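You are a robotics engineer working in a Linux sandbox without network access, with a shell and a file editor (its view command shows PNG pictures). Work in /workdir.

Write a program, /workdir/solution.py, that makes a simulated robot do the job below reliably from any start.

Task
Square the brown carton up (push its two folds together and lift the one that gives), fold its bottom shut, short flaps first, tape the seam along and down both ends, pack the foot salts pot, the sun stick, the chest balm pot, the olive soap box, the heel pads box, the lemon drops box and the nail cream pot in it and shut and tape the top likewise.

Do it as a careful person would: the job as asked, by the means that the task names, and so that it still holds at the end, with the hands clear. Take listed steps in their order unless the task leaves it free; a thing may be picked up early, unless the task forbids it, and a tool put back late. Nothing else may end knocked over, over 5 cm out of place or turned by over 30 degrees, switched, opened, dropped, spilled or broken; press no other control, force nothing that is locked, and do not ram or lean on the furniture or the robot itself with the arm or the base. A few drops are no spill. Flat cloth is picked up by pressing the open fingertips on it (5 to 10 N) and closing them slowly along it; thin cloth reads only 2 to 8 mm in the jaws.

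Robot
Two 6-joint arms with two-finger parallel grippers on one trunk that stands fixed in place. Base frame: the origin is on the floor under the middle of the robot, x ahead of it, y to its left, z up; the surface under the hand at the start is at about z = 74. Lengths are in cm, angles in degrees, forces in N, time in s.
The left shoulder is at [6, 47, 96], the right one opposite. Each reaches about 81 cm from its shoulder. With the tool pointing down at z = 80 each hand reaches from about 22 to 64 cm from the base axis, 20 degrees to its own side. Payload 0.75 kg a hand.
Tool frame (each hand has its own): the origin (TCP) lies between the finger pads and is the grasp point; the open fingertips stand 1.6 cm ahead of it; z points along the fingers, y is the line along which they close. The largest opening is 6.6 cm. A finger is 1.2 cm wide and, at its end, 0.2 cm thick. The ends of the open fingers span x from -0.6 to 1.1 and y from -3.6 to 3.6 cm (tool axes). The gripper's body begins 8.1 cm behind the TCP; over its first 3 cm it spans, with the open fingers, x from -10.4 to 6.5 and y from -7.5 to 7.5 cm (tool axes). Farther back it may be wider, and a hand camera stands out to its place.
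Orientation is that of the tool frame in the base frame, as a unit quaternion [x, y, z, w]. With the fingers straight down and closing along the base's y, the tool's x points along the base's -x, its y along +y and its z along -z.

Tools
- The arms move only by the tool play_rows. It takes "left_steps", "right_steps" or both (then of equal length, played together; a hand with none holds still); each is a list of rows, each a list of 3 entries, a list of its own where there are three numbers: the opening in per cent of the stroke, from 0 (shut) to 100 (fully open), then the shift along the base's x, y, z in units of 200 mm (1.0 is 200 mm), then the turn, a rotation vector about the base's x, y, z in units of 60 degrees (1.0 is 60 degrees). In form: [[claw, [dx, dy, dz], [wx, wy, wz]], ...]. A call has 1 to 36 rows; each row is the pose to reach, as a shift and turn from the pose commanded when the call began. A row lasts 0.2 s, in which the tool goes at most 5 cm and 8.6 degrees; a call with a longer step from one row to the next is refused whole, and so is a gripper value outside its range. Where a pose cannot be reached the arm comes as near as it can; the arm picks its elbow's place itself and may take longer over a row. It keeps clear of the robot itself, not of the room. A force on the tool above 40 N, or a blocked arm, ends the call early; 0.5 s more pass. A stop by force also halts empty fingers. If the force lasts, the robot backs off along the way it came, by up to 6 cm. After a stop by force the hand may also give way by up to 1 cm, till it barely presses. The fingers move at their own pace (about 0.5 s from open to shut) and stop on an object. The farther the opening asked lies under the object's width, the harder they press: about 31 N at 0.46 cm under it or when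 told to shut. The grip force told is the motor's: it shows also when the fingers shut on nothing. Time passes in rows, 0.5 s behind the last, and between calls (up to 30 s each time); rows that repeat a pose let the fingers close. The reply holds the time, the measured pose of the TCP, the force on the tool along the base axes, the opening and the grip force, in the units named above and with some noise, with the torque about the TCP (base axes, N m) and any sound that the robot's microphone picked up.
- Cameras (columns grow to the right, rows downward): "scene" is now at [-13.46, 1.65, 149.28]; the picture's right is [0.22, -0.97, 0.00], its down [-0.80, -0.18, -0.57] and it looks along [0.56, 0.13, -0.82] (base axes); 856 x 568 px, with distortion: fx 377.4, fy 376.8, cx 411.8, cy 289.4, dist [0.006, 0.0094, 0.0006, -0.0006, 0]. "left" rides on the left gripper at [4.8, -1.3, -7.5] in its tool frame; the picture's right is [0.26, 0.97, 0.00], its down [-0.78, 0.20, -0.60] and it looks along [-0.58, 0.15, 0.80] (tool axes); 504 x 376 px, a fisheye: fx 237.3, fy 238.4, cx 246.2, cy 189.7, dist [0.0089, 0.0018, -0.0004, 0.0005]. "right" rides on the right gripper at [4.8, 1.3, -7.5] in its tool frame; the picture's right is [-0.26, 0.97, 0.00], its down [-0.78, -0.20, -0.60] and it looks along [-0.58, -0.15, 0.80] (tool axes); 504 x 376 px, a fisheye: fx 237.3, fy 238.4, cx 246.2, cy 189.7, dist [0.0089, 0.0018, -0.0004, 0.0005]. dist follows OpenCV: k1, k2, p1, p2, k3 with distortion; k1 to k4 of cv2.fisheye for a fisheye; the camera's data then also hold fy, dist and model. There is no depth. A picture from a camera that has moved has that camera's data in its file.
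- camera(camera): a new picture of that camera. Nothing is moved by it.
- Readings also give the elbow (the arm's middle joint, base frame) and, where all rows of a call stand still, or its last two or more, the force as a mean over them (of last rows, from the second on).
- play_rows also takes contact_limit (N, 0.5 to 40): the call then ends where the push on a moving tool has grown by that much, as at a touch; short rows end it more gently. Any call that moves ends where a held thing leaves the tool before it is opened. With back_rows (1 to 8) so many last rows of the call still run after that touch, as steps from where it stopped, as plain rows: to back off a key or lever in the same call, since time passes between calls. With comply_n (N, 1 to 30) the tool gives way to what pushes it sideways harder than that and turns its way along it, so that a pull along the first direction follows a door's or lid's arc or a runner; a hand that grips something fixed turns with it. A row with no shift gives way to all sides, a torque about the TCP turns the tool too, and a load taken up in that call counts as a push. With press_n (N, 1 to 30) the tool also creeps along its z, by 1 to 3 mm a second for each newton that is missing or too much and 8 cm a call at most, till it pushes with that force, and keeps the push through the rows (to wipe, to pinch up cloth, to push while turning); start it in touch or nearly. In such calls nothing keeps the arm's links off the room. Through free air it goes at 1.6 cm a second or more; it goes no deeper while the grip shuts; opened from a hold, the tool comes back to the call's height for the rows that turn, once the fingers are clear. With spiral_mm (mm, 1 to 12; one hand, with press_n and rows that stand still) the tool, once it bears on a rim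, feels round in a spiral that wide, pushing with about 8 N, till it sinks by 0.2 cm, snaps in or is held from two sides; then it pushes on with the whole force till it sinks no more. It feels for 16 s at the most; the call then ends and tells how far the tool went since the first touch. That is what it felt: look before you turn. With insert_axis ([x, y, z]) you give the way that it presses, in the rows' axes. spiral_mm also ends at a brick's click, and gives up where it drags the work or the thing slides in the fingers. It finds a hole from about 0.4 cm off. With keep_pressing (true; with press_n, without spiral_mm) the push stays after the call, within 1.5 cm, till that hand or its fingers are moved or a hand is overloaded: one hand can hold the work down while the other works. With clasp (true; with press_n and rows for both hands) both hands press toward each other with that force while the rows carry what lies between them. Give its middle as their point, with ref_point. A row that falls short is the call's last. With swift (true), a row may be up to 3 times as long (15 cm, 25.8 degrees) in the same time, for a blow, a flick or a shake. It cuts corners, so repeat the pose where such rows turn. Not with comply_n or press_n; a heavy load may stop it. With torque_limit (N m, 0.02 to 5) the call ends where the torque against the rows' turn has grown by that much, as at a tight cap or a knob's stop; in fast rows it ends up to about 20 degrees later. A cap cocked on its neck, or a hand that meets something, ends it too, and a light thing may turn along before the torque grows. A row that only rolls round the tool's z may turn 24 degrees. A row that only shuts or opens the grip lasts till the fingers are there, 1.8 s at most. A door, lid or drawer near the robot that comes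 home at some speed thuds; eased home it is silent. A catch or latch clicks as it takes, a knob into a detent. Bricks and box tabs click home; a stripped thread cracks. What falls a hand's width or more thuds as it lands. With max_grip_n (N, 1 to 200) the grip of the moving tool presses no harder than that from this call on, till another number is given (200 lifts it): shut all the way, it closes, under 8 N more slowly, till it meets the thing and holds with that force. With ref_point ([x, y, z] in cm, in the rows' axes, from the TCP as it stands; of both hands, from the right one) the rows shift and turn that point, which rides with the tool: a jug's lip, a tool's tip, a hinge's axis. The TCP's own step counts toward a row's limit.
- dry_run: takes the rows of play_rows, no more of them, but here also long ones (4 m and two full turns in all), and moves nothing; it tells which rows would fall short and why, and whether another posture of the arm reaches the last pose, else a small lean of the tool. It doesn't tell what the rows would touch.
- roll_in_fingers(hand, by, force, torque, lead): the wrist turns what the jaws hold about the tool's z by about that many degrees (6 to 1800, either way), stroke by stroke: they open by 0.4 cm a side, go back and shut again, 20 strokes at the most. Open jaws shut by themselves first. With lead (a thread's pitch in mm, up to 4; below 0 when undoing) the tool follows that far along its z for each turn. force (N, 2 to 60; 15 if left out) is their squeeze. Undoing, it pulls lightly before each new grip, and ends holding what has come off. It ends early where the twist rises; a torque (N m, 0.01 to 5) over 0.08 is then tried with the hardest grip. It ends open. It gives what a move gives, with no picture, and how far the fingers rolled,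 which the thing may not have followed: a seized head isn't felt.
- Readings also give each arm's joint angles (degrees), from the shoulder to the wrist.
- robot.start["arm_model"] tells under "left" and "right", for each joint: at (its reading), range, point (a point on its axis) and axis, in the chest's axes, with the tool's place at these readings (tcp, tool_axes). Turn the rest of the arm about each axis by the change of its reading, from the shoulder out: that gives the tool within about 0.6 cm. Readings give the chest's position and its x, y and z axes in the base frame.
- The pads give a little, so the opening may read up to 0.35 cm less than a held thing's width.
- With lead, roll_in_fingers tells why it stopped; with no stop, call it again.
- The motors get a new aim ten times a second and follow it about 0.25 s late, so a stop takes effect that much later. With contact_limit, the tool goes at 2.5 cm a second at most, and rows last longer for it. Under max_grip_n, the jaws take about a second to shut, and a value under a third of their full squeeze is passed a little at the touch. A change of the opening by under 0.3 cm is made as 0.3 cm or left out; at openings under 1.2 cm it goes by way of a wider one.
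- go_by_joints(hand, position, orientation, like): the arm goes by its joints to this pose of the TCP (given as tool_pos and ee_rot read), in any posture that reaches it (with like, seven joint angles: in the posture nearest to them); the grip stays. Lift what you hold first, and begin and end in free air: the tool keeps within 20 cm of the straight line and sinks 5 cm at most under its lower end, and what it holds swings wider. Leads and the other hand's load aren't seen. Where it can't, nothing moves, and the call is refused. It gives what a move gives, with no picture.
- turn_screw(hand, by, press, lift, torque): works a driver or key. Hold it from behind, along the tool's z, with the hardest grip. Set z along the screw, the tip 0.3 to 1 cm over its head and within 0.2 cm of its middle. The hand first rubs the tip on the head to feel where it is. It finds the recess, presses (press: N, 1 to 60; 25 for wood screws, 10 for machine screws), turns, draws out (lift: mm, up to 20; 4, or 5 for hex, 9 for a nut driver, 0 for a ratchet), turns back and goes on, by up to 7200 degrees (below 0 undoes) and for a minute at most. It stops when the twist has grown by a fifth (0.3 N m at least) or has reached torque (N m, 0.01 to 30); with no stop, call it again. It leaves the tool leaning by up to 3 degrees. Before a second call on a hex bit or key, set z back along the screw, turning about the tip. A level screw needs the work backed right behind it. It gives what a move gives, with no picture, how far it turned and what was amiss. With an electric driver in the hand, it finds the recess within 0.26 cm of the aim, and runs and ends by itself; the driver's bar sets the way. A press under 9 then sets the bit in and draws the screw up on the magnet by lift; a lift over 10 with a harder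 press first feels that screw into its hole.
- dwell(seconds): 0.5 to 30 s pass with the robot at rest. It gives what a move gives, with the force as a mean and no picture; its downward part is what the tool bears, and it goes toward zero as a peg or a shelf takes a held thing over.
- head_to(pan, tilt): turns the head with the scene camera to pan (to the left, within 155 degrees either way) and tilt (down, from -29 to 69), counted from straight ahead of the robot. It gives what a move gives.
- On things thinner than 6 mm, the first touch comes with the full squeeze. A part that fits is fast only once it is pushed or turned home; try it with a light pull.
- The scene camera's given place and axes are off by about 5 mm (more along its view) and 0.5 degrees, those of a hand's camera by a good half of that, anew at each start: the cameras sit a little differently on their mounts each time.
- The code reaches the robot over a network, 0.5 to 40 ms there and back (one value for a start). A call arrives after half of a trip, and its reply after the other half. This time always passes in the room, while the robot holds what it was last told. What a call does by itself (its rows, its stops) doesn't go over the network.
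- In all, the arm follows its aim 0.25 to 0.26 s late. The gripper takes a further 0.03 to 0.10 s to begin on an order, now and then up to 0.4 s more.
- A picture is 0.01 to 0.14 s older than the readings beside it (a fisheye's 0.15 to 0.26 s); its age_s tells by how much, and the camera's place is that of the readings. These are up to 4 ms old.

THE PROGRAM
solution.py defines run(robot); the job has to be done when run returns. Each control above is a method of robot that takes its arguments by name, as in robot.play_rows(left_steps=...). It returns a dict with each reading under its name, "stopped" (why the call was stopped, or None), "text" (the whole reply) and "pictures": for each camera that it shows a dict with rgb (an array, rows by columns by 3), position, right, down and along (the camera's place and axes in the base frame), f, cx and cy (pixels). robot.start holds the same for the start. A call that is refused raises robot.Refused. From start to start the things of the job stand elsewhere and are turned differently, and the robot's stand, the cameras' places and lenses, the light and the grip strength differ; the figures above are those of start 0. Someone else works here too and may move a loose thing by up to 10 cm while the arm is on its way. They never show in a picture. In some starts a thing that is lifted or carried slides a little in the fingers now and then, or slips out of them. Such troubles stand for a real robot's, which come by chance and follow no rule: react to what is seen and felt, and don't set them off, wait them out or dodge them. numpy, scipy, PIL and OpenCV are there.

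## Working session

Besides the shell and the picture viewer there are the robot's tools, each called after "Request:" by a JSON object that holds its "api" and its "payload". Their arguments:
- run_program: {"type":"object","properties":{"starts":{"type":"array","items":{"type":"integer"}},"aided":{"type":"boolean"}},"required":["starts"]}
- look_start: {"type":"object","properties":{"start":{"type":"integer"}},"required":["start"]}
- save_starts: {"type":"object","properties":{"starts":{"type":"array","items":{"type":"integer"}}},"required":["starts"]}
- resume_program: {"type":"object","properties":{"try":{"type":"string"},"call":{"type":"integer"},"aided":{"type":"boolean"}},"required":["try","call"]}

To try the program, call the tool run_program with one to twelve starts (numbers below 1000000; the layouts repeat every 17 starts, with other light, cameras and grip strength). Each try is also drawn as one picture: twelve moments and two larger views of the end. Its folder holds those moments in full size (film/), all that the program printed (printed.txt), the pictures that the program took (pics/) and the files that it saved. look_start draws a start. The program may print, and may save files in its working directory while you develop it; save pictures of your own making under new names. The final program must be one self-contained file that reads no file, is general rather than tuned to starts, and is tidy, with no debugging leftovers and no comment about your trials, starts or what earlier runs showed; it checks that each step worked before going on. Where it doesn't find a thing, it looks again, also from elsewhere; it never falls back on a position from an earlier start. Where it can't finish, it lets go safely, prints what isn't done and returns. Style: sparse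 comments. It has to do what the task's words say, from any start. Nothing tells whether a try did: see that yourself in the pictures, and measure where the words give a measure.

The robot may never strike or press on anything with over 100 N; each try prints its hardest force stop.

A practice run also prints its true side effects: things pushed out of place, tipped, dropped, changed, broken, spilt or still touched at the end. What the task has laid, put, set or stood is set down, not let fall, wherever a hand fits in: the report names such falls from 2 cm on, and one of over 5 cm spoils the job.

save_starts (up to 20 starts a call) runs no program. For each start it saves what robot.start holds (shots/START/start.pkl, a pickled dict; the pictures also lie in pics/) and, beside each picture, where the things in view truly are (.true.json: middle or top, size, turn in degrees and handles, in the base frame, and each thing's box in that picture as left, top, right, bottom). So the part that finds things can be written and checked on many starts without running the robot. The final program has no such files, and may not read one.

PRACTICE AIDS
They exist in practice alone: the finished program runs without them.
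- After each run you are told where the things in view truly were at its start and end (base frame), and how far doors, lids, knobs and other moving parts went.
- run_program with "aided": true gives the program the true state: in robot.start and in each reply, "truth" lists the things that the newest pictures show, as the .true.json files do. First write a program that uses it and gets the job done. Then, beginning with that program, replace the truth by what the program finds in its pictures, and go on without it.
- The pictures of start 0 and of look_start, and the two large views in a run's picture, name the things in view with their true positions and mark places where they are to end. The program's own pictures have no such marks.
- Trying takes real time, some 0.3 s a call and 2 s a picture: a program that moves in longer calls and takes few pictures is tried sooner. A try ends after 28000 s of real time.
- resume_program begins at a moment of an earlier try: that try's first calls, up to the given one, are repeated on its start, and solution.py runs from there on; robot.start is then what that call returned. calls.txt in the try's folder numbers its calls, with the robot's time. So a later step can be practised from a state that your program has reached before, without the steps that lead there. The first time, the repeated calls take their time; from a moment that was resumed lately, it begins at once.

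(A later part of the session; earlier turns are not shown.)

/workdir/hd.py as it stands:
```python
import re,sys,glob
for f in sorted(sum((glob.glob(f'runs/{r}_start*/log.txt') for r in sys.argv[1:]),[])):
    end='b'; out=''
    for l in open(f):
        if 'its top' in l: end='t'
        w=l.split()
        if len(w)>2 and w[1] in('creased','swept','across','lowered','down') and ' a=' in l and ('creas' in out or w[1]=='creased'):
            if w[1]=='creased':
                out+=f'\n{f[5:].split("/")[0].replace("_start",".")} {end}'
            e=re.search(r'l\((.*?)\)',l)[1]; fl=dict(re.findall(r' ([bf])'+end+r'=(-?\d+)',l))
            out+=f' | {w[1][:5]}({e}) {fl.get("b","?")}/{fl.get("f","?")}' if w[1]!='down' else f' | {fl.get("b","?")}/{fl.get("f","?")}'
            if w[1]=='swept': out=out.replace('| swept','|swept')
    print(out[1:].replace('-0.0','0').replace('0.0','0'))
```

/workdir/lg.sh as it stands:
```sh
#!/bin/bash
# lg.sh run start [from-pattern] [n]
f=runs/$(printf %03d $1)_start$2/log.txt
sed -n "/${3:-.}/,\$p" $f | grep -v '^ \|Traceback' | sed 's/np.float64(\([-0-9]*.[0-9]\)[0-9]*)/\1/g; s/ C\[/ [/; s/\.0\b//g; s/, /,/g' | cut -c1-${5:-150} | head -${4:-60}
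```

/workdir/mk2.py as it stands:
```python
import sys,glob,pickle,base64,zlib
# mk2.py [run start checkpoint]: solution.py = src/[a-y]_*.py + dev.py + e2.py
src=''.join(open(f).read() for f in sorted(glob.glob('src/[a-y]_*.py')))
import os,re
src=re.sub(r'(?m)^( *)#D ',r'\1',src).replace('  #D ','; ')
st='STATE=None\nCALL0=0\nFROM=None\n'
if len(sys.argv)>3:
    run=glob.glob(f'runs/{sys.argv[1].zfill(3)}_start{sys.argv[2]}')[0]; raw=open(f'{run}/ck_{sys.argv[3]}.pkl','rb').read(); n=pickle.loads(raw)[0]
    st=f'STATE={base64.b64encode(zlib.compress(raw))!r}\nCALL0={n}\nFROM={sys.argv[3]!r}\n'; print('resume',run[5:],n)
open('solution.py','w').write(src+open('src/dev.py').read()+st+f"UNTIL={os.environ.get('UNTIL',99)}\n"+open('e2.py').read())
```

```bash
cd /workdir && cat src/j_tape.py
```

```text
# ---------------------------------------------------------------- the tape gun

ROLLER, HANDLE, NOSE, BALANCE = vec(13.75, -5, 77.8), vec(-4.3, -1.85, 77.8), vec(15.5, -5, BOARD), vec(3.2, -1, 77.6)
DROOP, GUN_WEIGHT = 40, 4.2
GUN_BALLS = vec(*((3.75 + 3 * cos(a), .95 + 3 * sin(a), 77.8, 2.9) for a in range(0, 360, 45)), (13.75, -5, 77.8, 2.6),
                (11, -1, 77.8, 2.8), *((x, -1.85, 77.8, 2) for x in (-14, -11, -8)))
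HANGING_EDGES = joined(ring(3.75, .95, 80.2, 5.3, 14, STEP), ring(3.75, .95, 80.2, 3.6, 12, EITHER), ring(14, -5, 80.3, 1.4, 6, STEP), edges([
    ((-15, -2.8, 76.4), (-3, -2.8, 76.4), STEP, 6), ((-15, -1, 79.1), (-9, -1, 79.1), STEP, 3), ((-15.4, -1, 76.6), (-15.4, -1, 79), STEP, 1)]))

# The roller's place along the seam and its height, the gun's lean, and the push along and down. Under 45 degrees the blade cuts.
BESIDE = (-18, 1, 8)
TO_THE_WALL = ((-14.5, -4.2, 15), (-12.5, -4.2, 15, 4), (-11.8, -4.2, 15, 9), (-11.8, -3, 15, 9))
UP_THE_WALL = ((-11.8, 0, 15, 9), (-12.5, 1, 15, 3))
ONTO_THE_TOP = ((-12.3, 3, 15), (-9.5, 3.2, 25), (-9.5, 1.8, 30, 0, 8), (-8.5, 1.8, 30, 3, 8), (-3, 1.8, 30, 3, 8))
ALONG_THE_TOP = ((7, 1.7, 36, 3, 8), (12.6, 1.5, 48, 3, 8))
ROUND_THE_EDGE = ((13.5, 2.6, 54), (15, 1.5, 66), (14.6, -1.6, 68))
DOWN_THE_WALL = ((13.5, -1.1, 68), (12.2, -.9, 68, -9), (12.2, -2.4, 68, -9, 3))
CUT, TAIL = ((12.2, 0, 68, -9), (12.2, 0, 38, -8), (14, 0, 38)), 2.2
AWAY = ((18, -2, 35), (17, 7, 25))


def gun_hold(droop):
    """The tool's pose as seen from the roller, when the gun droops so far in the jaws."""
    return Pose(HANDLE - ROLLER, ry(-droop) @ rz(180) @ DOWN, 0)


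def raising_way(gun, roll, aside):
    """Lifts the handle while the nose rests: first the gun swivels in the jaws, then the hand tips along."""
    handle, way = rz(gun[2]) @ HANDLE + (*gun[:2], 0), []
    for t in np.linspace(0, 1, 6):
        G = rz(gun[2] - 25 * t) @ ry(DROOP * t / .6)
        way.append(Pose(vec(*handle[:2] + (0, aside * t), BOARD + G[2] @ (HANDLE - NOSE)),
                        G @ rx(roll * (1 - t)) @ gun_hold(min(DROOP * t / .6, DROOP)).R, 0))
    return way + [shifted(way[-1], vec(0, aside / 3.5, 5))]


def find_hold(view, tool, hold):
    """How the gun hangs in the jaws, if it is near this hold."""
    def changed(x):
        R = turn((0, x[3], x[4]))
        return hold._replace(p=hold.p - x[:3], R=R @ hold.R)

    def model(x):
        held = changed(x)
        points = (HANGING_EDGES.points - ROLLER - held.p) @ held.R @ tool.R.T + tool.p
        return [sketch(view, HANGING_EDGES._replace(points=points))]

    x, score = best_search(model, [(.8, 0, 0, droop, 0) for droop in (0, -8, 8)], (1, .2, .5, 4, 1.5), 12)
    return changed(x) if score.sum() > 7 else None


class Taper(Folder):
    def rolling(self, y, z, lean, along=0, down=0):
        lean = min(lean, self.steepest)
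        G, hold = rx(-lean) @ rz(180) @ ry(90), self.gun_hold
        push = (vec(0, along, -down), -hold.p @ hold.R) if along or down else None
        return self.carton.at(Pose(vec(max(0, lean - 38) / 75, y, z) + G @ hold.p, G @ hold.R, 0, push))

    def roller(self):
        """Where the roller is on the carton."""
        tool, hold = self.right.pose, self.gun_hold
        return (tool.p - tool.R @ hold.R.T @ hold.p - self.carton.top) @ self.carton.R

    def with_gun(self, way, **how):
        """Moves the hand that holds the tape gun. Should that slip out, it looks where it fell."""
        body, arm = self.body, self.right
        done = body.move(arm, way, **how)
        if not done:
            body.grip(arm, 0)
        if arm.opening < 1.5:
            self.let_go(arm)
            body.travel(arm, WATCH['right'])
            self.note_gun(find_gun([body.look(), body.look(arm)], self.gun, (0, -15, 15, -35, 35)))
            raise Failed('the tape gun slipped')
        if not done:
            raise Failed('the tape gun was stopped')

    def roll(self, steps, speed=.8):
        """Returns the sounds that it made."""
        self.body.sounds = []
        self.with_gun([self.rolling(*step) for step in steps], speed=speed, spin=5, hold=1)
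        heard = list(self.body.sounds)  #D gunlog(self, steps[-1])
        return heard

    def plan_strip(self):
        """Settles how far the gun leans at the left wall, where the arm's reach ends."""
        for self.steepest in (68, 64, 60, 56):
            way = [self.rolling(*step) for step in (BESIDE, *TO_THE_WALL, *ONTO_THE_TOP, *ALONG_THE_TOP, *ROUND_THE_EDGE, *DOWN_THE_WALL, *AWAY)]
            if self.leeway(self.right, way, self.body.obstacles('carton', *GUN_PARTS), 0) > 1:
                return
        raise Failed('the seam is out of reach')

    def gun_way(self):
        hold, blocks = gun_hold(DROOP), self.body.obstacles(*GUN_PARTS)[2:]
        hanging = carried(GUN_BALLS, Pose(-HANDLE @ hold.R, hold.R.T))
        ways = [raising_way(self.gun, -roll, aside) + [self.rolling(*BESIDE)] for aside in (7, 5, 3) for roll in range(11)]
        return self.roomiest(self.right, [pinch_way(way[0], STROKE, 9) + way for way in ways], .8, GUN_PARTS,
                             lambda way: min(gap(carried(hanging, pose), blocks) for pose in filled(way[4:])) - .4)

    def grasp_gun(self):
        body, arm = self.body, self.right
        for _ in range(4):
            self.approach(right=self.gun_way())
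            was = self.gun
            self.note_gun(find_gun([body.look(), body.look(arm)], was))  #D print('gun', was, self.gun)
            if self.gun_home is None or math.dist(was[:2], self.gun[:2]) > 3:
                self.gun_home = self.gun
            if math.dist(was[:2], self.gun[:2]) < 1:
                break
        way = self.gun_way()
        if body.move(arm, way[:2], speed=1.2, options=FIRM):
            body.move(arm, way[2])
        if not 1.7 < arm.opening < 2.9:
            body.move(arm, way[1::-1], speed=1.5)
            raise Failed('the hand missed the tape gun')
        return way

    def take_gun(self):
        arm, self.gun_hold = self.right, gun_hold(DROOP)
        for again in (True, True, False):
            try:
                way = self.grasp_gun()
                arm.load = GUN_WEIGHT / 2, np.zeros(3)
                self.with_gun(way[3:6], speed=1.2, options={'max_grip_n': 10}, hold=1)
                self.with_gun(way[5], options=FIRM, hold=2)
                self.with_gun(way[6:8], speed=1.2, spin=5)
                arm.load = GUN_WEIGHT, (BALANCE - HANDLE) @ self.gun_hold.R
                self.with_gun(way[8:], speed=2, spin=6)
                return
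            except Failed as trouble:
                if arm.load or not again:
                    raise
                print(f'Once more: {trouble}.')

    def put_gun_back(self):
        body, arm = self.body, self.right
        roller = self.roller()
        if abs(roller[0]) < 6 and roller[1] > -17:
            side = np.sign(roller[1]) * 2.5 * (roller[2] < 1)
            self.roll([(roller[1] + side, roller[2] + .5, 25), (roller[1] + side, 7, 25), (-18, 7, 10), BESIDE], 2.5)
        self.gun = self.gun_home + ((self.gun_hold.p - gun_hold(DROOP).p)[0], 0, 0)
        self.gun_hold = gun_hold(DROOP)
        way = self.gun_way()
        self.with_gun(way[:7:-1], speed=2.5, spin=6)
        body.settle(arm)
        arm.load = GUN_WEIGHT / 2, np.zeros(3)
        body.move(arm, way[7:1:-1], speed=1.2, spin=5)
        arm.empty()
        body.move(arm, way[1])
        body.move(arm, way[0], speed=2)
        self.note_gun(self.gun_home)

    def lay_strip(self):
        """One strip up the right wall, along the seam and down the left wall; says whether it ran unbroken."""
        body, arm = self.body, self.right
        body.settle(arm)
        hold = find_hold(body.look(), arm.pose, self.gun_hold)
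        if hold is None:
            raise Failed('the tape gun is not to be seen in the hand')
        self.gun_hold = hold  #D print('hold', hold.p - gun_hold(DROOP).p, turn_of(hold.R @ gun_hold(DROOP).R.T))
        self.plan_strip()  #D print('steepest', self.steepest)
        self.roll(TO_THE_WALL[:1], 2)
        body.settle(arm)
        self.roll(TO_THE_WALL[1:])
        heard = [self.roll(UP_THE_WALL), self.roll(ONTO_THE_TOP)]
        if 'rip' not in heard[1]:
            return False
        self.hold_down(HOLDING, (-1, 2.5, 2.8), (5.5, 0, 2.8), (5.5, 0, .9), (5.5, 0, .9, 20))
        heard.append(self.roll(ALONG_THE_TOP))
        self.roll(ROUND_THE_EDGE)
        trailing = np.clip(self.roller()[2] - ROUND_THE_EDGE[-1][1], -1, 1.5)
        heard.append(self.roll([(y, z - trailing, *rest) for y, z, *rest in DOWN_THE_WALL])[:1])
        for down in (5, 7):
            if self.roller()[2] > -TAIL:
                self.roll([(12.2, -2.6 - trailing, 68, -9, down)])
        depth = min(self.roller()[2], -TAIL)
        for more in (0, 8):
            if 'snap' in self.roll([(y, depth, lean - more * (lean < 45), *push) for y, _, lean, *push in CUT]):
                break
        self.roll(AWAY, 2)
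        return all('rip' in sounds and 'snap' not in sounds for sounds in heard)

    def tape_seen(self):
        """At which places of the strip there is tape to be seen."""
        views, carton = [self.look()], self.carton
        for arm in (self.left, self.right):
            outward = arm.sign * carton.R[:, 1]
            views.append(self.peek(arm, carton.top + LONG * outward, distance=12, side=unit(outward + Z)))
        return np.any([carton.taped(view) for view in views], 0)

    def seal(self):
        """Folds the upper end shut and tapes it."""
        for tries_left in range(5, -1, -1):
            if self.carton.shut:
                taped = self.tape_seen()  #D print(self.strips, taped * 1)
                if taped.all() and (any(self.strips) or len(self.strips) > 1):
                    break
                if not taped[2:-2].any():
                    self.reopened()
            if not tries_left:
                raise Failed('the seam does not get taped')
            if self.carton.shut:
                self.approach(left=[self.carton.at(over_flaps(*step)) for step in ((0, 3, 8), HOLDING)])
                self.press_shut()
            else:
                self.make_ready_to_fold()
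                if not self.fold_flaps():
                    self.reopened()
                    continue
            views = self.see_carton(self.right)
            if self.carton.gapes(views):
                self.reopened()
                continue
            self.take_gun()  #D gunlog(self, 'ready')
            self.strips.append(self.lay_strip())
            self.put_gun_back()
            self.lift_off()
            self.see_carton()
        if math.dist(self.gun[:2], self.gun_home[:2]) > 3 or abs(self.gun[2] - self.gun_home[2]) > 15:
            self.take_gun()
            self.put_gun_back()
```

```bash
cd /workdir && python mk2.py && cp -r src old/src_113 && grep -n "UNTIL=" solution.py
```

```text
2518:UNTIL=99
```

Request:
{"api": "run_program", "payload": {"starts": [9,11,18,19,20,21], "aided": true}}

```text
start 9: the program ran to its end; ended at 1252 s after 825 calls; force stops 0; side effects: none; picture: runs/113_start9/film.png
truly, at the start (base frame, cm): foot salts pot middle [65.2, 18.2, 76.2], turned -88.0 degrees; brown carton inside top [37.9, 2.1, 82.7], turned -89.0 degrees; sun stick middle [66.9, -30.4, 75.8], turned -87.0 degrees; chest balm pot middle [59.3, 0.0, 77.0], turned -126.0 degrees; olive soap box middle [35.3, 18.3, 78.6], turned 94.0 degrees; heel pads box middle [48.5, -30.9, 78.4], turned -76.0 degrees; lemon drops box middle [40.1, -29.5, 77.9], turned -6.0 degrees; nail cream pot middle [30.6, 30.1, 77.4], turned -136.0 degrees; brown carton back bottom flap middle [33.7, -13.0, 76.0], turned to 0.0 degrees (shut 90.0, open 0.0); brown carton back wall middle [42.6, -12.8, 76.0], turned to 178.0 degrees (shut 90.0, open 0.0); brown carton left bottom flap middle [33.9, 5.5, 75.7], turned to 0.0 degrees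 (shut 90.0, open 0.0); packing board middle [42.5, -5.3, 74.4], turned -89.0 degrees; brown carton front bottom flap middle [33.5, 2.0, 75.1], turned to 0.0 degrees (shut 90.0, open 0.0); brown carton left wall middle [42.3, 5.7, 75.7], turned to 2.0 degrees (shut 90.0, open 0.0); brown carton back top flap middle [51.5, -12.7, 76.0], turned to 0.0 degrees (shut 90.0, open 0.0); brown carton left top flap middle [50.8, 5.8, 75.7], turned to 0.0 degrees (shut 90.0, open 0.0)
truly, at the end (base frame, cm): brown carton middle [47.0, -5.5, 80.1], turned -45.0 degrees; red tape gun middle [44.4, -44.7, 77.8], turned 0.0 degrees; brown carton back top flap middle [39.0, -13.9, 85.2], turned to 90.2 degrees (shut 90.0, open 0.0); brown carton back wall middle [36.3, -16.6, 80.1], turned to 90.8 degrees (shut 90.0, open 0.0); brown carton front top flap middle [44.3, -8.2, 85.2], turned to 90.2 degrees (shut 90.0, open 0.0); brown carton left top flap middle [36.5, -5.8, 84.8], turned to 89.9 degrees (shut 90.0, open 0.0)
truly, parts that move: brown carton back bottom flap turns from 90 (shut) to 0 (open) degrees: 0 at the start, -7.8 to 90.4 on the way, 90.1 at the end; brown carton back wall turns from 90 (shut) to 0 (open) degrees: 178 at the start, 45 to 178 on the way, 90.8 at the end; brown carton left bottom flap turns from 90 (shut) to 0 (open) degrees: 0 at the start, 0 to 111.8 on the way, 89.8 at the end; brown carton front bottom flap turns from 90 (shut) to 0 (open) degrees: 0 at the start, -1.8 to 90.3 on the way, 90.1 at the end; brown carton left wall turns from 90 (shut) to 0 (open) degrees: 2 at the start, 2 to 97 on the way, 89.2 at the end; brown carton back top flap turns from 90 (shut) to 0 (open) degrees: 0 at the start, -100.1 to 90.3 on the way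, 90.2 at the end; brown carton left top flap turns from 90 (shut) to 0 (open) degrees: 0 at the start, 0 to 101.8 on the way, 89.9 at the end; brown carton front top flap turns from 90 (shut) to 0 (open) degrees: 0 at the start, -90.6 to 90.3 on the way, 90.2 at the end
stage 9 call 825 cpu 43

start 11: the program ran to its end; ended at 1339 s after 884 calls; force stops 3, the hardest at 45 N; side effects: none; picture: runs/113_start11/film.png
truly, at the start (base frame, cm): brown carton middle [36.0, 4.5, 75.1], turned -89.0 degrees; foot salts pot middle [65.3, 24.2, 77.7], turned -146.0 degrees; brown carton inside top [31.6, 4.3, 82.7], turned -89.0 degrees; sun stick middle [45.9, -26.5, 78.8], turned 3.0 degrees; chest balm pot middle [41.8, 32.9, 77.0], turned -137.0 degrees; olive soap box middle [30.7, 31.7, 78.6], turned 161.0 degrees; heel pads box middle [59.6, -22.9, 75.4], turned 88.0 degrees; lemon drops box middle [26.0, -27.9, 77.9], turned -58.0 degrees; nail cream pot middle [36.2, 21.4, 77.4], turned -169.0 degrees; brown carton back wall middle [36.4, -10.5, 76.0], turned to 178.0 degrees (shut 90.0, open 0.0); brown carton back bottom flap middle [27.5, -10.7, 76.0], turned to 0.0 degrees (shut 90.0, open 0.0); brown carton back top flap middle [45.3, -10.3, 76.0], turned to 0.0 degrees (shut 90.0, open 0.0); packing board middle [36.2, -3.0, 74.4], turned -89.0 degrees; brown carton front bottom flap middle [27.1, 4.2, 75.1], turned to 0.0 degrees (shut 90.0, open 0.0); brown carton left wall middle [35.9, 8.0, 75.7], turned to 2.0 degrees (shut 90.0, open 0.0); brown carton left bottom flap middle [27.5, 7.8, 75.7], turned to 0.0 degrees (shut 90.0, open 0.0)
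truly, at the end (base frame, cm): brown carton middle [47.8, -6.7, 80.1], turned -46.0 degrees; red tape gun middle [38.0, -42.0, 77.8], turned 1.0 degrees; brown carton back top flap middle [39.5, -14.8, 85.2], turned to 90.2 degrees (shut 90.0, open 0.0); brown carton back wall middle [36.8, -17.5, 80.1], turned to 90.2 degrees (shut 90.0, open 0.0); brown carton right top flap middle [47.4, -17.4, 84.8], turned to 89.9 degrees (shut 90.0, open 0.0); brown carton front top flap middle [45.0, -9.4, 85.2], turned to 90.2 degrees (shut 90.0, open 0.0); brown carton left top flap middle [37.1, -6.8, 84.8], turned to 89.9 degrees (shut 90.0, open 0.0)
truly, parts that move: brown carton back wall turns from 90 (shut) to 0 (open) degrees: 178 at the start, 45 to 178 on the way, 90.2 at the end; brown carton back bottom flap turns from 90 (shut) to 0 (open) degrees: 0 at the start, -7.9 to 90.4 on the way, 90.1 at the end; brown carton back top flap turns from 90 (shut) to 0 (open) degrees: 0 at the start, -100 to 90.3 on the way, 90.2 at the end; brown carton front bottom flap turns from 90 (shut) to 0 (open) degrees: 0 at the start, -1.7 to 90.3 on the way, 90 at the end; brown carton left wall turns from 90 (shut) to 0 (open) degrees: 2 at the start, 2 to 96.1 on the way, 89.8 at the end; brown carton left bottom flap turns from 90 (shut) to 0 (open) degrees: 0 at the start, 0 to 111.9 on the way, 89.8 at the end; brown carton left top flap turns from 90 (shut) to 0 (open) degrees: 0 at the start, 0 to 101.7 on the way, 89.9 at the end; brown carton front top flap turns from 90 (shut) to 0 (open) degrees: 0 at the start, -83.9 to 90.3 on the way, 90.2 at the end
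STOP 348 stopped in row 3 (left hand): the force on the tool passed its limit at 45 N (the readings
STOP 352 stopped in row 3 (left hand): the force on the tool passed its limit at 40 N (the readings
STOP 356 stopped in row 3 (left hand): the force on the tool passed its limit at 40 N (the readings
stage 9 call 884 cpu 48

start 18: the program ran to its end; ended at 1348 s after 917 calls; force stops 0; side effects: none; picture: runs/113_start18/film.png
truly, at the start (base frame, cm): foot salts pot middle [54.0, 7.9, 78.6], turned 25.0 degrees; brown carton inside top [33.0, 6.0, 82.7], turned -90.0 degrees; sun stick middle [52.0, -22.6, 78.8], turned -163.0 degrees; chest balm pot middle [62.3, 28.5, 76.1], turned -100.0 degrees; olive soap box middle [37.2, 33.1, 78.6], turned 13.0 degrees; heel pads box middle [65.8, -28.4, 77.5], turned 111.0 degrees; lemon drops box middle [29.6, -23.6, 77.9], turned 28.0 degrees; nail cream pot middle [40.5, 25.3, 77.4], turned 8.0 degrees; brown carton back wall middle [37.5, -9.0, 76.0], turned to 178.0 degrees (shut 90.0, open 0.0); brown carton back bottom flap middle [28.6, -9.0, 76.0], turned to 0.0 degrees (shut 90.0, open 0.0); brown carton back top flap middle [46.4, -9.0, 76.0], turned to 0.0 degrees (shut 90.0, open 0.0); packing board middle [37.5, -1.5, 74.4], turned -90.0 degrees; brown carton front bottom flap middle [28.6, 6.0, 75.1], turned to 0.0 degrees (shut 90.0, open 0.0); brown carton left wall middle [37.5, 9.5, 75.7], turned to 2.0 degrees (shut 90.0, open 0.0); brown carton left bottom flap middle [29.0, 9.5, 75.7], turned to 0.0 degrees (shut 90.0, open 0.0); brown carton front top flap middle [46.4, 6.0, 75.1], turned to 0.0 degrees (shut 90.0, open 0.0)
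truly, at the end (base frame, cm): brown carton middle [46.5, -5.7, 80.1], turned -45.0 degrees; red tape gun middle [38.1, -40.9, 77.8], turned -1.0 degrees; brown carton back top flap middle [38.5, -14.0, 85.2], turned to 90.2 degrees (shut 90.0, open 0.0); brown carton back wall middle [35.8, -16.7, 80.1], turned to 90.5 degrees (shut 90.0, open 0.0); brown carton front top flap middle [43.8, -8.4, 85.2], turned to 90.3 degrees (shut 90.0, open 0.0); brown carton left top flap middle [35.9, -6.0, 84.8], turned to 90.0 degrees (shut 90.0, open 0.0)
truly, parts that move: brown carton back wall turns from 90 (shut) to 0 (open) degrees: 178 at the start, 45 to 178 on the way, 90.5 at the end; brown carton back bottom flap turns from 90 (shut) to 0 (open) degrees: 0 at the start, -7.4 to 90.3 on the way, 90.1 at the end; brown carton back top flap turns from 90 (shut) to 0 (open) degrees: 0 at the start, -98.1 to 90.3 on the way, 90.2 at the end; brown carton front bottom flap turns from 90 (shut) to 0 (open) degrees: 0 at the start, -2.4 to 90.3 on the way, 90 at the end; brown carton left wall turns from 90 (shut) to 0 (open) degrees: 2 at the start, 2 to 96 on the way, 89.5 at the end; brown carton left bottom flap turns from 90 (shut) to 0 (open) degrees: 0 at the start, 0 to 111.5 on the way, 89.8 at the end; brown carton front top flap turns from 90 (shut) to 0 (open) degrees: 0 at the start, -94.5 to 90.3 on the way, 90.3 at the end; brown carton left top flap turns from 90 (shut) to 0 (open) degrees: 0 at the start, 0 to 101.7 on the way, 90 at the end
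STOP 156 stopped in row 3 (left hand): the held thing left the tool; the commanded pose is now the 
Once more: the olive soap box slipped.
stage 9 call 917 cpu 48

start 19: the program ran to its end; ended at 6278 s after 4612 calls; force stops 2, the hardest at 63 N; side effects: none; picture: runs/113_start19/film.png
truly, at the start (base frame, cm): foot salts pot middle [58.5, 2.2, 77.9], turned 83.0 degrees; brown carton inside top [33.0, 1.0, 82.7], turned -90.0 degrees; sun stick middle [53.9, -34.2, 78.8], turned -14.0 degrees; chest balm pot middle [51.5, 26.4, 77.0], turned 97.0 degrees; olive soap box middle [30.3, 26.1, 78.6], turned 143.0 degrees; heel pads box middle [57.8, -24.8, 77.2], turned -108.0 degrees; lemon drops box middle [27.2, -32.7, 77.9], turned -98.0 degrees; nail cream pot middle [37.4, 28.8, 77.4], turned -21.0 degrees; brown carton back wall middle [37.5, -14.0, 76.0], turned to 178.0 degrees (shut 90.0, open 0.0); brown carton back top flap middle [46.4, -14.0, 76.0], turned to 0.0 degrees (shut 90.0, open 0.0); brown carton back bottom flap middle [28.6, -14.0, 76.0], turned to 0.0 degrees (shut 90.0, open 0.0); brown carton left bottom flap middle [29.0, 4.5, 75.7], turned to 0.0 degrees (shut 90.0, open 0.0); brown carton left wall middle [37.5, 4.5, 75.7], turned to 2.0 degrees (shut 90.0, open 0.0); packing board middle [37.5, -6.5, 74.4], turned -90.0 degrees; brown carton front bottom flap middle [28.6, 1.0, 75.1], turned to 0.0 degrees (shut 90.0, open 0.0); brown carton left top flap middle [46.0, 4.5, 75.7], turned to 0.0 degrees (shut 90.0, open 0.0)
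truly, at the end (base frame, cm): brown carton middle [38.7, 1.2, 80.1], turned -52.0 degrees; red tape gun middle [40.4, -47.4, 77.8], turned 2.0 degrees; brown carton right top flap middle [37.2, -9.4, 84.8], turned to 90.0 degrees (shut 90.0, open 0.0); brown carton right wall middle [39.6, -12.4, 80.1], turned to 89.0 degrees (shut 90.0, open 0.0); brown carton back top flap middle [29.8, -6.1, 85.2], turned to 90.1 degrees (shut 90.0, open 0.0); brown carton back wall middle [26.8, -8.4, 80.1], turned to 91.0 degrees (shut 90.0, open 0.0)
truly, parts that move: brown carton back wall turns from 90 (shut) to 0 (open) degrees: 178 at the start, 45 to 178 on the way, 91 at the end; brown carton back top flap turns from 90 (shut) to 0 (open) degrees: 0 at the start, -101 to 90.3 on the way, 90.1 at the end; brown carton back bottom flap turns from 90 (shut) to 0 (open) degrees: 0 at the start, -7.7 to 90.3 on the way, 90 at the end; brown carton left bottom flap turns from 90 (shut) to 0 (open) degrees: 0 at the start, 0 to 111.9 on the way, 89.8 at the end; brown carton left wall turns from 90 (shut) to 0 (open) degrees: 2 at the start, 2 to 97 on the way, 89 at the end; brown carton front bottom flap turns from 90 (shut) to 0 (open) degrees: 0 at the start, -4.3 to 90.3 on the way, 90 at the end; brown carton left top flap turns from 90 (shut) to 0 (open) degrees: 0 at the start, 0 to 101.7 on the way, 90 at the end; brown carton front top flap turns from 90 (shut) to 0 (open) degrees: 0 at the start, -86.3 to 90.3 on the way, 90.3 at the end
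Once more: the sun stick is not to be found.
Once more: the sun stick is not to be found.
Once more: the sun stick is not to be found.
Once more: the sun stick is not to be found.
Once more: the sun stick is not to be found.
Once more: the sun stick is not to be found.
Once more: the sun stick is not to be found.
Once more: the sun stick is not to be found.
Once more: the sun stick could not be cleared out of the way.
Once more: the sun stick is not to be found.
Once more: the sun stick is not to be found.
Once more: the sun stick is not to be found.
Once more: the sun stick is not to be found.
Once more: the sun stick is not to be found.
Once more: the sun stick is not to be found.
Once more: the sun stick is not to be found.
Once more: the sun stick is not to be found.
Once more: the sun stick is not to be found.
Once more: the sun stick is not to be found.
Once more: the sun stick is not to be found.
Once more: the sun stick is not to be found.
Once more: the sun stick could not be cleared out of the way.
Once more: the sun stick is not to be found.
Once more: the sun stick is not to be found.
Once more: the sun stick is not to be found.
Once more: the sun stick is not to be found.
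Once more: the sun stick is not to be found.
Once more: the sun stick is not to be found.
Once more: the sun stick is not to be found.
Once more: the sun stick is not to be found.
Once more: the sun stick is not to be found.
Once more: the sun stick is not to be found.
Once more: the sun stick is not to be found.
Once more: the sun stick is not to be found.
Once more: the sun stick could not be cleared out of the way.
Once more: the sun stick is not to be found.
Once more: the sun stick is not to be found.
Once more: the sun stick is not to be found.
Once more: the sun stick is not to be found.
STOP 4419 stopped in row 10 (right hand): the force on the tool passed its limit at 63 N (the readin
STOP 4420 stopped in row 3 (right hand): the force on the tool passed its limit at 49 N (the reading
Once more: the hand missed the tape gun.
Once more: the carton is not to be made out.
Once more: the carton is not to be made out.
Once more: the carton is not to be made out.
FAILED 7 Failed('the carton is not to be made out') ['do', 'seal', 'see_logged', 'see_carton']
stage 7 call 4612 cpu 359

start 20: the program ran to its end; ended at 1368 s after 901 calls; force stops 0; side effects: none; picture: runs/113_start20/film.png
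truly, at the start (base frame, cm): brown carton middle [40.6, 1.4, 75.1], turned -88.0 degrees; foot salts pot middle [63.8, 16.5, 77.7], turned -75.0 degrees; brown carton inside top [36.1, 1.3, 82.7], turned -88.0 degrees; sun stick middle [45.9, -31.3, 78.8], turned -70.0 degrees; chest balm pot middle [45.6, 22.1, 77.0], turned -33.0 degrees; olive soap box middle [37.2, 29.0, 78.6], turned -160.0 degrees; heel pads box middle [58.2, -21.8, 78.4], turned 118.0 degrees; lemon drops box middle [31.8, -27.7, 77.9], turned 34.0 degrees; nail cream pot middle [31.4, 22.3, 77.4], turned 12.0 degrees; brown carton left wall middle [40.5, 4.9, 75.7], turned to 2.0 degrees (shut 90.0, open 0.0); brown carton left bottom flap middle [32.0, 4.7, 75.7], turned to 0.0 degrees (shut 90.0, open 0.0); brown carton left top flap middle [49.0, 5.2, 75.7], turned to 0.0 degrees (shut 90.0, open 0.0); brown carton front bottom flap middle [31.7, 1.2, 75.1], turned to 0.0 degrees (shut 90.0, open 0.0); brown carton front top flap middle [49.5, 1.7, 75.1], turned to 0.0 degrees (shut 90.0, open 0.0); brown carton back bottom flap middle [32.2, -13.8, 76.0], turned to 0.0 degrees (shut 90.0, open 0.0); brown carton back wall middle [41.1, -13.5, 76.0], turned to 178.0 degrees (shut 90.0, open 0.0)
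truly, at the end (base frame, cm): brown carton middle [47.3, -6.4, 80.1], turned -45.0 degrees; red tape gun middle [43.0, -45.4, 77.8], turned 0.0 degrees; brown carton back top flap middle [39.5, -14.9, 85.2], turned to 90.2 degrees (shut 90.0, open 0.0); brown carton back wall middle [36.7, -17.5, 80.1], turned to 91.9 degrees (shut 90.0, open 0.0); brown carton right top flap middle [47.1, -17.3, 84.8], turned to 89.9 degrees (shut 90.0, open 0.0); brown carton right wall middle [49.9, -19.9, 80.1], turned to 88.1 degrees (shut 90.0, open 0.0); brown carton front top flap middle [44.6, -9.1, 85.2], turned to 90.3 degrees (shut 90.0, open 0.0); brown carton left top flap middle [36.9, -6.7, 84.8], turned to 89.9 degrees (shut 90.0, open 0.0)
truly, parts that move: brown carton left wall turns from 90 (shut) to 0 (open) degrees: 2 at the start, 2 to 98.4 on the way, 88.1 at the end; brown carton left bottom flap turns from 90 (shut) to 0 (open) degrees: 0 at the start, -0.3 to 111.9 on the way, 89.7 at the end; brown carton left top flap turns from 90 (shut) to 0 (open) degrees: 0 at the start, 0 to 101.8 on the way, 89.9 at the end; brown carton front bottom flap turns from 90 (shut) to 0 (open) degrees: 0 at the start, -21.1 to 90.3 on the way, 90 at the end; brown carton front top flap turns from 90 (shut) to 0 (open) degrees: 0 at the start, -88.2 to 90.3 on the way, 90.3 at the end; brown carton back bottom flap turns from 90 (shut) to 0 (open) degrees: 0 at the start, -18.4 to 90 on the way, 90 at the end; brown carton back wall turns from 90 (shut) to 0 (open) degrees: 178 at the start, 45.4 to 178 on the way, 91.9 at the end; brown carton back top flap turns from 90 (shut) to 0 (open) degrees: 0 at the start, -96.7 to 90.3 on the way, 90.2 at the end
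stage 9 call 901 cpu 52

start 21: the program ran to its end; ended at 1270 s after 843 calls; force stops 0; side effects: none; picture: runs/113_start21/film.png
truly, at the start (base frame, cm): foot salts pot middle [58.7, -1.2, 78.6], turned -24.0 degrees; brown carton inside top [38.0, 6.0, 82.7], turned -90.0 degrees; sun stick middle [62.8, -23.2, 77.9], turned 92.0 degrees; chest balm pot middle [60.6, 33.2, 76.8], turned -178.0 degrees; olive soap box middle [33.7, 31.1, 78.6], turned 66.0 degrees; heel pads box middle [56.9, -26.5, 78.4], turned 78.0 degrees; lemon drops box middle [42.3, -29.1, 77.9], turned 69.0 degrees; nail cream pot middle [37.9, 22.3, 77.4], turned -175.0 degrees; brown carton left bottom flap middle [34.0, 9.5, 75.7], turned to 0.0 degrees (shut 90.0, open 0.0); brown carton left wall middle [42.5, 9.5, 75.7], turned to 2.0 degrees (shut 90.0, open 0.0); brown carton front bottom flap middle [33.6, 6.0, 75.1], turned to 0.0 degrees (shut 90.0, open 0.0); brown carton left top flap middle [51.0, 9.5, 75.7], turned to 0.0 degrees (shut 90.0, open 0.0); brown carton front top flap middle [51.4, 6.0, 75.1], turned to 0.0 degrees (shut 90.0, open 0.0); brown carton back bottom flap middle [33.6, -9.0, 76.0], turned to 0.0 degrees (shut 90.0, open 0.0); packing board middle [42.5, -1.5, 74.4], turned -90.0 degrees; brown carton back wall middle [42.5, -9.0, 76.0], turned to 178.0 degrees (shut 90.0, open 0.0)
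truly, at the end (base frame, cm): brown carton middle [47.1, -6.4, 80.1], turned -45.0 degrees; red tape gun middle [43.1, -40.6, 77.8], turned -2.0 degrees; brown carton back top flap middle [39.0, -14.7, 85.2], turned to 90.2 degrees (shut 90.0, open 0.0); brown carton back wall middle [36.3, -17.4, 80.1], turned to 90.5 degrees (shut 90.0, open 0.0); brown carton front top flap middle [44.4, -9.1, 85.2], turned to 90.2 degrees (shut 90.0, open 0.0); brown carton left top flap middle [36.5, -6.7, 84.8], turned to 89.9 degrees (shut 90.0, open 0.0)
truly, parts that move: brown carton left bottom flap turns from 90 (shut) to 0 (open) degrees: 0 at the start, 0 to 111.8 on the way, 89.8 at the end; brown carton left wall turns from 90 (shut) to 0 (open) degrees: 2 at the start, 2 to 96.8 on the way, 89.5 at the end; brown carton front bottom flap turns from 90 (shut) to 0 (open) degrees: 0 at the start, -1.4 to 90.3 on the way, 90 at the end; brown carton left top flap turns from 90 (shut) to 0 (open) degrees: 0 at the start, 0 to 101.7 on the way, 89.9 at the end; brown carton front top flap turns from 90 (shut) to 0 (open) degrees: 0 at the start, -87 to 90.4 on the way, 90.2 at the end; brown carton back bottom flap turns from 90 (shut) to 0 (open) degrees: 0 at the start, -8.1 to 90.3 on the way, 90.1 at the end; brown carton back wall turns from 90 (shut) to 0 (open) degrees: 178 at the start, 45 to 178 on the way, 90.5 at the end; brown carton back top flap turns from 90 (shut) to 0 (open) degrees: 0 at the start, -102 to 90.3 on the way, 90.2 at the end
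stage 9 call 843 cpu 43
```

```bash
cd /workdir && python hd.py 113 | cut -c1-140; ./lg.sh 113 19 . 45 140; echo ...; grep -n "sun " runs/113_start19/log.txt | grep -v Once | tail -22 | cut -c1-130
```

```text
113.11 b | creas(4.5,2.9,-0.6) 14/55 |swept(0.7,0.2,1.5) 19/55 | acros(-0.6,-0.6,3.0) 23/54 | lower(0,0,0) 23/43 | lower(0,0,0) 21/40 | lowe
113.11 b | creas(-0.2,0.1,-0.4) 85/60 |swept(0.1,0,0) 42/60 | acros(-0.5,-0.3,1.5) 60/60 | lower(-0.1,0.1,-0.1) 89/89 | 90/90 | ?/?
113.11 t | creas(-0.6,0,-0.7) 60/90 |swept(0.1,0,-0.2) 60/46 | acros(-0.2,-0.4,1.3) 62/62 | lower(0,-0.2,-0.1) 90/90 | 90/90
113.18 b | creas(0,0.1,-0.2) 86/57 |swept(0.1,0,0.3) 46/56 | acros(0.2,-0.1,1.9) 58/57 | lower(0.4,0.1,0) 88/88 | 90/90 | ?/?
113.18 t | creas(-0.6,-0.1,-0.7) 61/90 |swept(0,0,0.2) 61/43 | acros(-0.4,-0.5,1.5) 61/61 | lower(-0.5,-0.5,0.1) 88/88 | 90/90
113.19 b | creas(-0.7,0,-0.5) 88/57 |swept(-0.1,0.1,0.2) 45/57 | acros(-0.1,-0.1,2.0) 56/56 | lower(-1.2,-0.3,-0.1) 89/89 | 90/90 | ?/?
113.19 t | creas(-0.8,0,-0.8) 60/90 |swept(-0.2,0.1,-0.2) 60/46 | acros(-0.2,-0.2,1.6) 61/61 | lower(-0.4,-0.2,0) 89/89 | 90/90 | lower(0,0.
113.20 b | creas(0,-0.1,-0.3) 86/60 |swept(0.1,-0.3,0.1) 48/59 | acros(-0.2,-0.5,1.6) 44/60 | lower(-1.1,-0.5,-0.2) 79/89 | 81/90 | ?/?
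113.20 t | creas(-0.6,0,-0.8) 63/90 |swept(-0.1,0,-0.2) 63/45 | acros(-0.5,-0.4,1.1) 64/64 | lower(-0.3,-0.3,0) 89/89 | 90/90
113.21 b | creas(-0.3,0.1,-0.1) 85/64 |swept(-0.2,0,0.3) 47/63 | acros(-0.4,0,1.3) 62/61 | lower(-0.4,0.2,-0.2) 89/89 | 90/90 | ?/?
113.21 t | creas(-0.7,-0.2,-0.8) 59/90 |swept(0,0.2,-0.6) 59/49 | acros(0.1,0,1.5) 60/61 | lower(0.2,0,0) 89/90 | 90/90
113.9 b | creas(0.1,0.2,-0.1) 83/64 |swept(0.1,-0.2,0.2) 48/64 | acros(-0.3,-0.3,1.4) 63/63 | lower(0,0.1,-0.1) 89/88 | 90/90 | ?/?
113.9 t | creas(-0.4,-0.1,-0.9) 61/90 |swept(0,-0.1,-0.1) 61/44 | acros(-0.5,-0.7,1.4) 62/61 | lower(-0.4,-0.5,0.1) 88/88 | 90/90
== finding the bench
== clearing the goods out of the way
67 inspect foot True (58.2,2.3,78) tilt57 [58.5,2.2,77.9] 55
72 foot True 1.31 (57.9,2.5,77.8) seen (-0.4,0.2,-0.2) tilt52 true (-0,-0.1,-0.1) tilt55
81 hold foot 1.16 o4.3 (-0.2,0.1,0.2) tilt89 true (-0.5,-0.3,-0.1) tilt96
90 foot True 1.78 (43.1,19.7,77.2) seen (0.3,-0.2,-0.5) tilt89 true (0.5,-0.2,-0.5) tilt89
99 hold foot 1.08 o4.3 (0.1,0.1,0.1) tilt1 true (-0.2,-0.2,0.5) tilt1
114 inspect sun  True (53.7,-34.4,78.8) tilt0 [53.9,-34.2,78.8] 0
119 sun  True 0.70 (53.8,-34.2,78.7) seen (0.1,0.2,-0.1) tilt0 true (-0.1,0.2,-0) tilt0
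126 hold sun  0.25 o3.3 (0,0,0) tilt1 true (0.4,0.1,-0.6) tilt1
136 inspect ches True (50.8,26.8,77) tilt0 [51.5,26.4,77] 0
141 ches True 1.70 (50.8,26.7,77) seen (-0,-0.1,-0) tilt0 true (0.4,-0.4,0) tilt0
148 hold ches 1.45 o4.7 (-0.2,0.1,-0.1) tilt1 true (-0.6,-0.1,-0.3) tilt1
156 inspect nail True (36.6,29,77.4) tilt0 [37.4,28.8,77.4] 0
160 nail True 1.42 (36.6,29,77.4) seen (-0,-0,0) tilt0 true (0.5,-0.2,0) tilt0
166 hold nail 1.15 o3.7 (-0.5,0,0.1) tilt1 true (-0.8,-0.3,-0.1) tilt0
174 inspect oliv True (29.5,26.2,78.7) tilt0 [30.3,26.1,78.6] 0
179 oliv True 1.06 (29.5,26.2,78.6) seen (0.1,-0,-0.1) tilt0 true (0.5,-0.1,-0.1) tilt0
185 hold oliv 1.24 o3 (-0.1,0,-0.1) tilt1 true (-0.7,-0.3,-0.1) tilt1
196 inspect lemo True (26.9,-34.1,77.9) tilt0 [27.2,-32.7,77.9] 0
201 lemo True 1.51 (27.1,-32.9,77.8) seen (0.2,1.3,-0.1) tilt0 true (0,1.4,0) tilt0
207 hold lemo 1.47 o3.1 (-0.3,-0,0.1) tilt1 true (0.2,0.3,-0.2) tilt0
226 inspect heel True (57.7,-24.8,77) tilt56 [57.8,-24.8,77.2] 52
230 heel True 0.99 (57.6,-24.8,77) seen (-0.1,0,0) tilt54 true (-0.2,-0,0.2) tilt52
236 hold heel 0.49 o4.9 (0,0,0) tilt0 true (0,0.4,-0.2) tilt1
244 heel True 0.99 (26.9,-40.7,78.4) seen (0.4,0.2,-0) tilt0 true (0.2,0.5,0) tilt0
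250 hold heel 0.52 o2.7 (0,0,0) tilt1 true (0.3,0.3,-0.1) tilt2
264 inspect sun  False (41.9,-58.6,77.9) tilt0 [42.5,-57.5,77.9] 0
273 inspect sun  False (36.6,-58.2,75.7) tilt90 [42.5,-57.5,77.9] 0
282 inspect sun  False (41.9,-58.7,77.9) tilt0 [42.5,-57.5,77.9] 0
288 inspect sun  False (63.4,-25.8,83.7) tilt41 [42.5,-57.5,77.9] 0
307 inspect sun  False (70.8,-35.9,77.9) tilt0 [42.5,-57.5,77.9] 0
314 inspect sun  False (63.4,-23.7,83.3) tilt29 [42.5,-57.5,77.9] 0
325 inspect sun  False (63,-27.4,83) tilt39 [42.5,-57.5,77.9] 0
331 inspect sun  False (71.3,-35.3,77.9) tilt0 [42.5,-57.5,77.9] 0
346 inspect sun  False (63.2,-25.6,83.2) tilt42 [42.5,-57.5,77.9] 0
355 inspect sun  False (63.3,-22.1,83.4) tilt35 [42.5,-57.5,77.9] 0
Once more: the sun stick is not to be found.
369 inspect sun  False (41.9,-59.1,77.9) tilt0 [42.5,-57.5,77.9] 0
375 inspect sun  False (63.4,-25.7,83.7) tilt40 [42.5,-57.5,77.9] 0
394 inspect sun  False (70.7,-36,77.9) tilt0 [42.5,-57.5,77.9] 0
402 inspect sun  False (62.9,-24.4,82.8) tilt45 [42.5,-57.5,77.9] 0
413 inspect sun  False (69.3,-34.1,77.9) tilt0 [42.5,-57.5,77.9] 0
428 inspect sun  False (61.7,-26.6,84) tilt0 [42.5,-57.5,77.9] 0
437 inspect sun  False (63.4,-23,83.5) tilt30 [42.5,-57.5,77.9] 0
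...
353:3475 inspect sun  False (42.6,-57.6,77.9) tilt0 [42.5, -57.5, 77.9] 0
354:3484 inspect sun  False (42.6,-57.5,77.9) tilt0 [42.5, -57.5, 77.9] 0
356:3501 inspect sun  False (41.9,-59.1,77.9) tilt0 [42.5, -57.5, 77.9] 0
357:3507 inspect sun  False (63.4,-25.7,83.7) tilt40 [42.5, -57.5, 77.9] 0
358:3526 inspect sun  False (71.0,-36.2,77.9) tilt0 [42.5, -57.5, 77.9] 0
359:3534 inspect sun  False (63.3,-25.1,83.2) tilt40 [42.5, -57.5, 77.9] 0
360:3547 inspect sun  False (71.3,-35.5,77.9) tilt0 [42.5, -57.5, 77.9] 0
361:3558 inspect sun  False (63.2,-24.4,83.0) tilt42 [42.5, -57.5, 77.9] 0
362:3570 inspect sun  False (61.9,-27.0,84.3) tilt0 [42.5, -57.5, 77.9] 0
364:3587 inspect sun  False (41.9,-58.7,77.9) tilt0 [42.5, -57.5, 77.9] 0
365:3593 inspect sun  False (63.4,-25.8,83.8) tilt42 [42.5, -57.5, 77.9] 0
366:3612 inspect sun  False (71.0,-35.9,77.9) tilt0 [42.5, -57.5, 77.9] 0
367:3619 inspect sun  False (61.6,-20.5,83.7) tilt0 [42.5, -57.5, 77.9] 0
368:3632 inspect sun  False (61.5,-25.3,83.6) tilt0 [42.5, -57.5, 77.9] 0
369:3638 inspect sun  False (70.7,-34.1,77.9) tilt0 [42.5, -57.5, 77.9] 0
370:3652 inspect sun  False (63.0,-26.5,83.0) tilt43 [42.5, -57.5, 77.9] 0
371:3661 inspect sun  False (42.5,-57.6,77.9) tilt0 [42.5, -57.5, 77.9] 0
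373:3673 inspect sun  False (41.9,-59.1,77.9) tilt0 [42.5, -57.5, 77.9] 0
374:3682 inspect sun  True (42.8,-57.6,77.9) tilt0 [42.5, -57.5, 77.9] 0
473:4176 sun  True 0.90 (42.5,-57.6,77.7) seen (-0.2,0.3,-0.2) tilt0 true (-0.4,0.5,0.0) tilt0
474:4183 hold sun  0.73 o3.5 (-0.2,0.0,0.0) tilt1 true (-0.2,0.0,0.0) tilt1
476:4193 sun  False 0.33 (41.5,-13.5,79.3) seen (-0.3,0.9,-0.3) tilt0 true (-0.1,0.5,-0.2) tilt9
```

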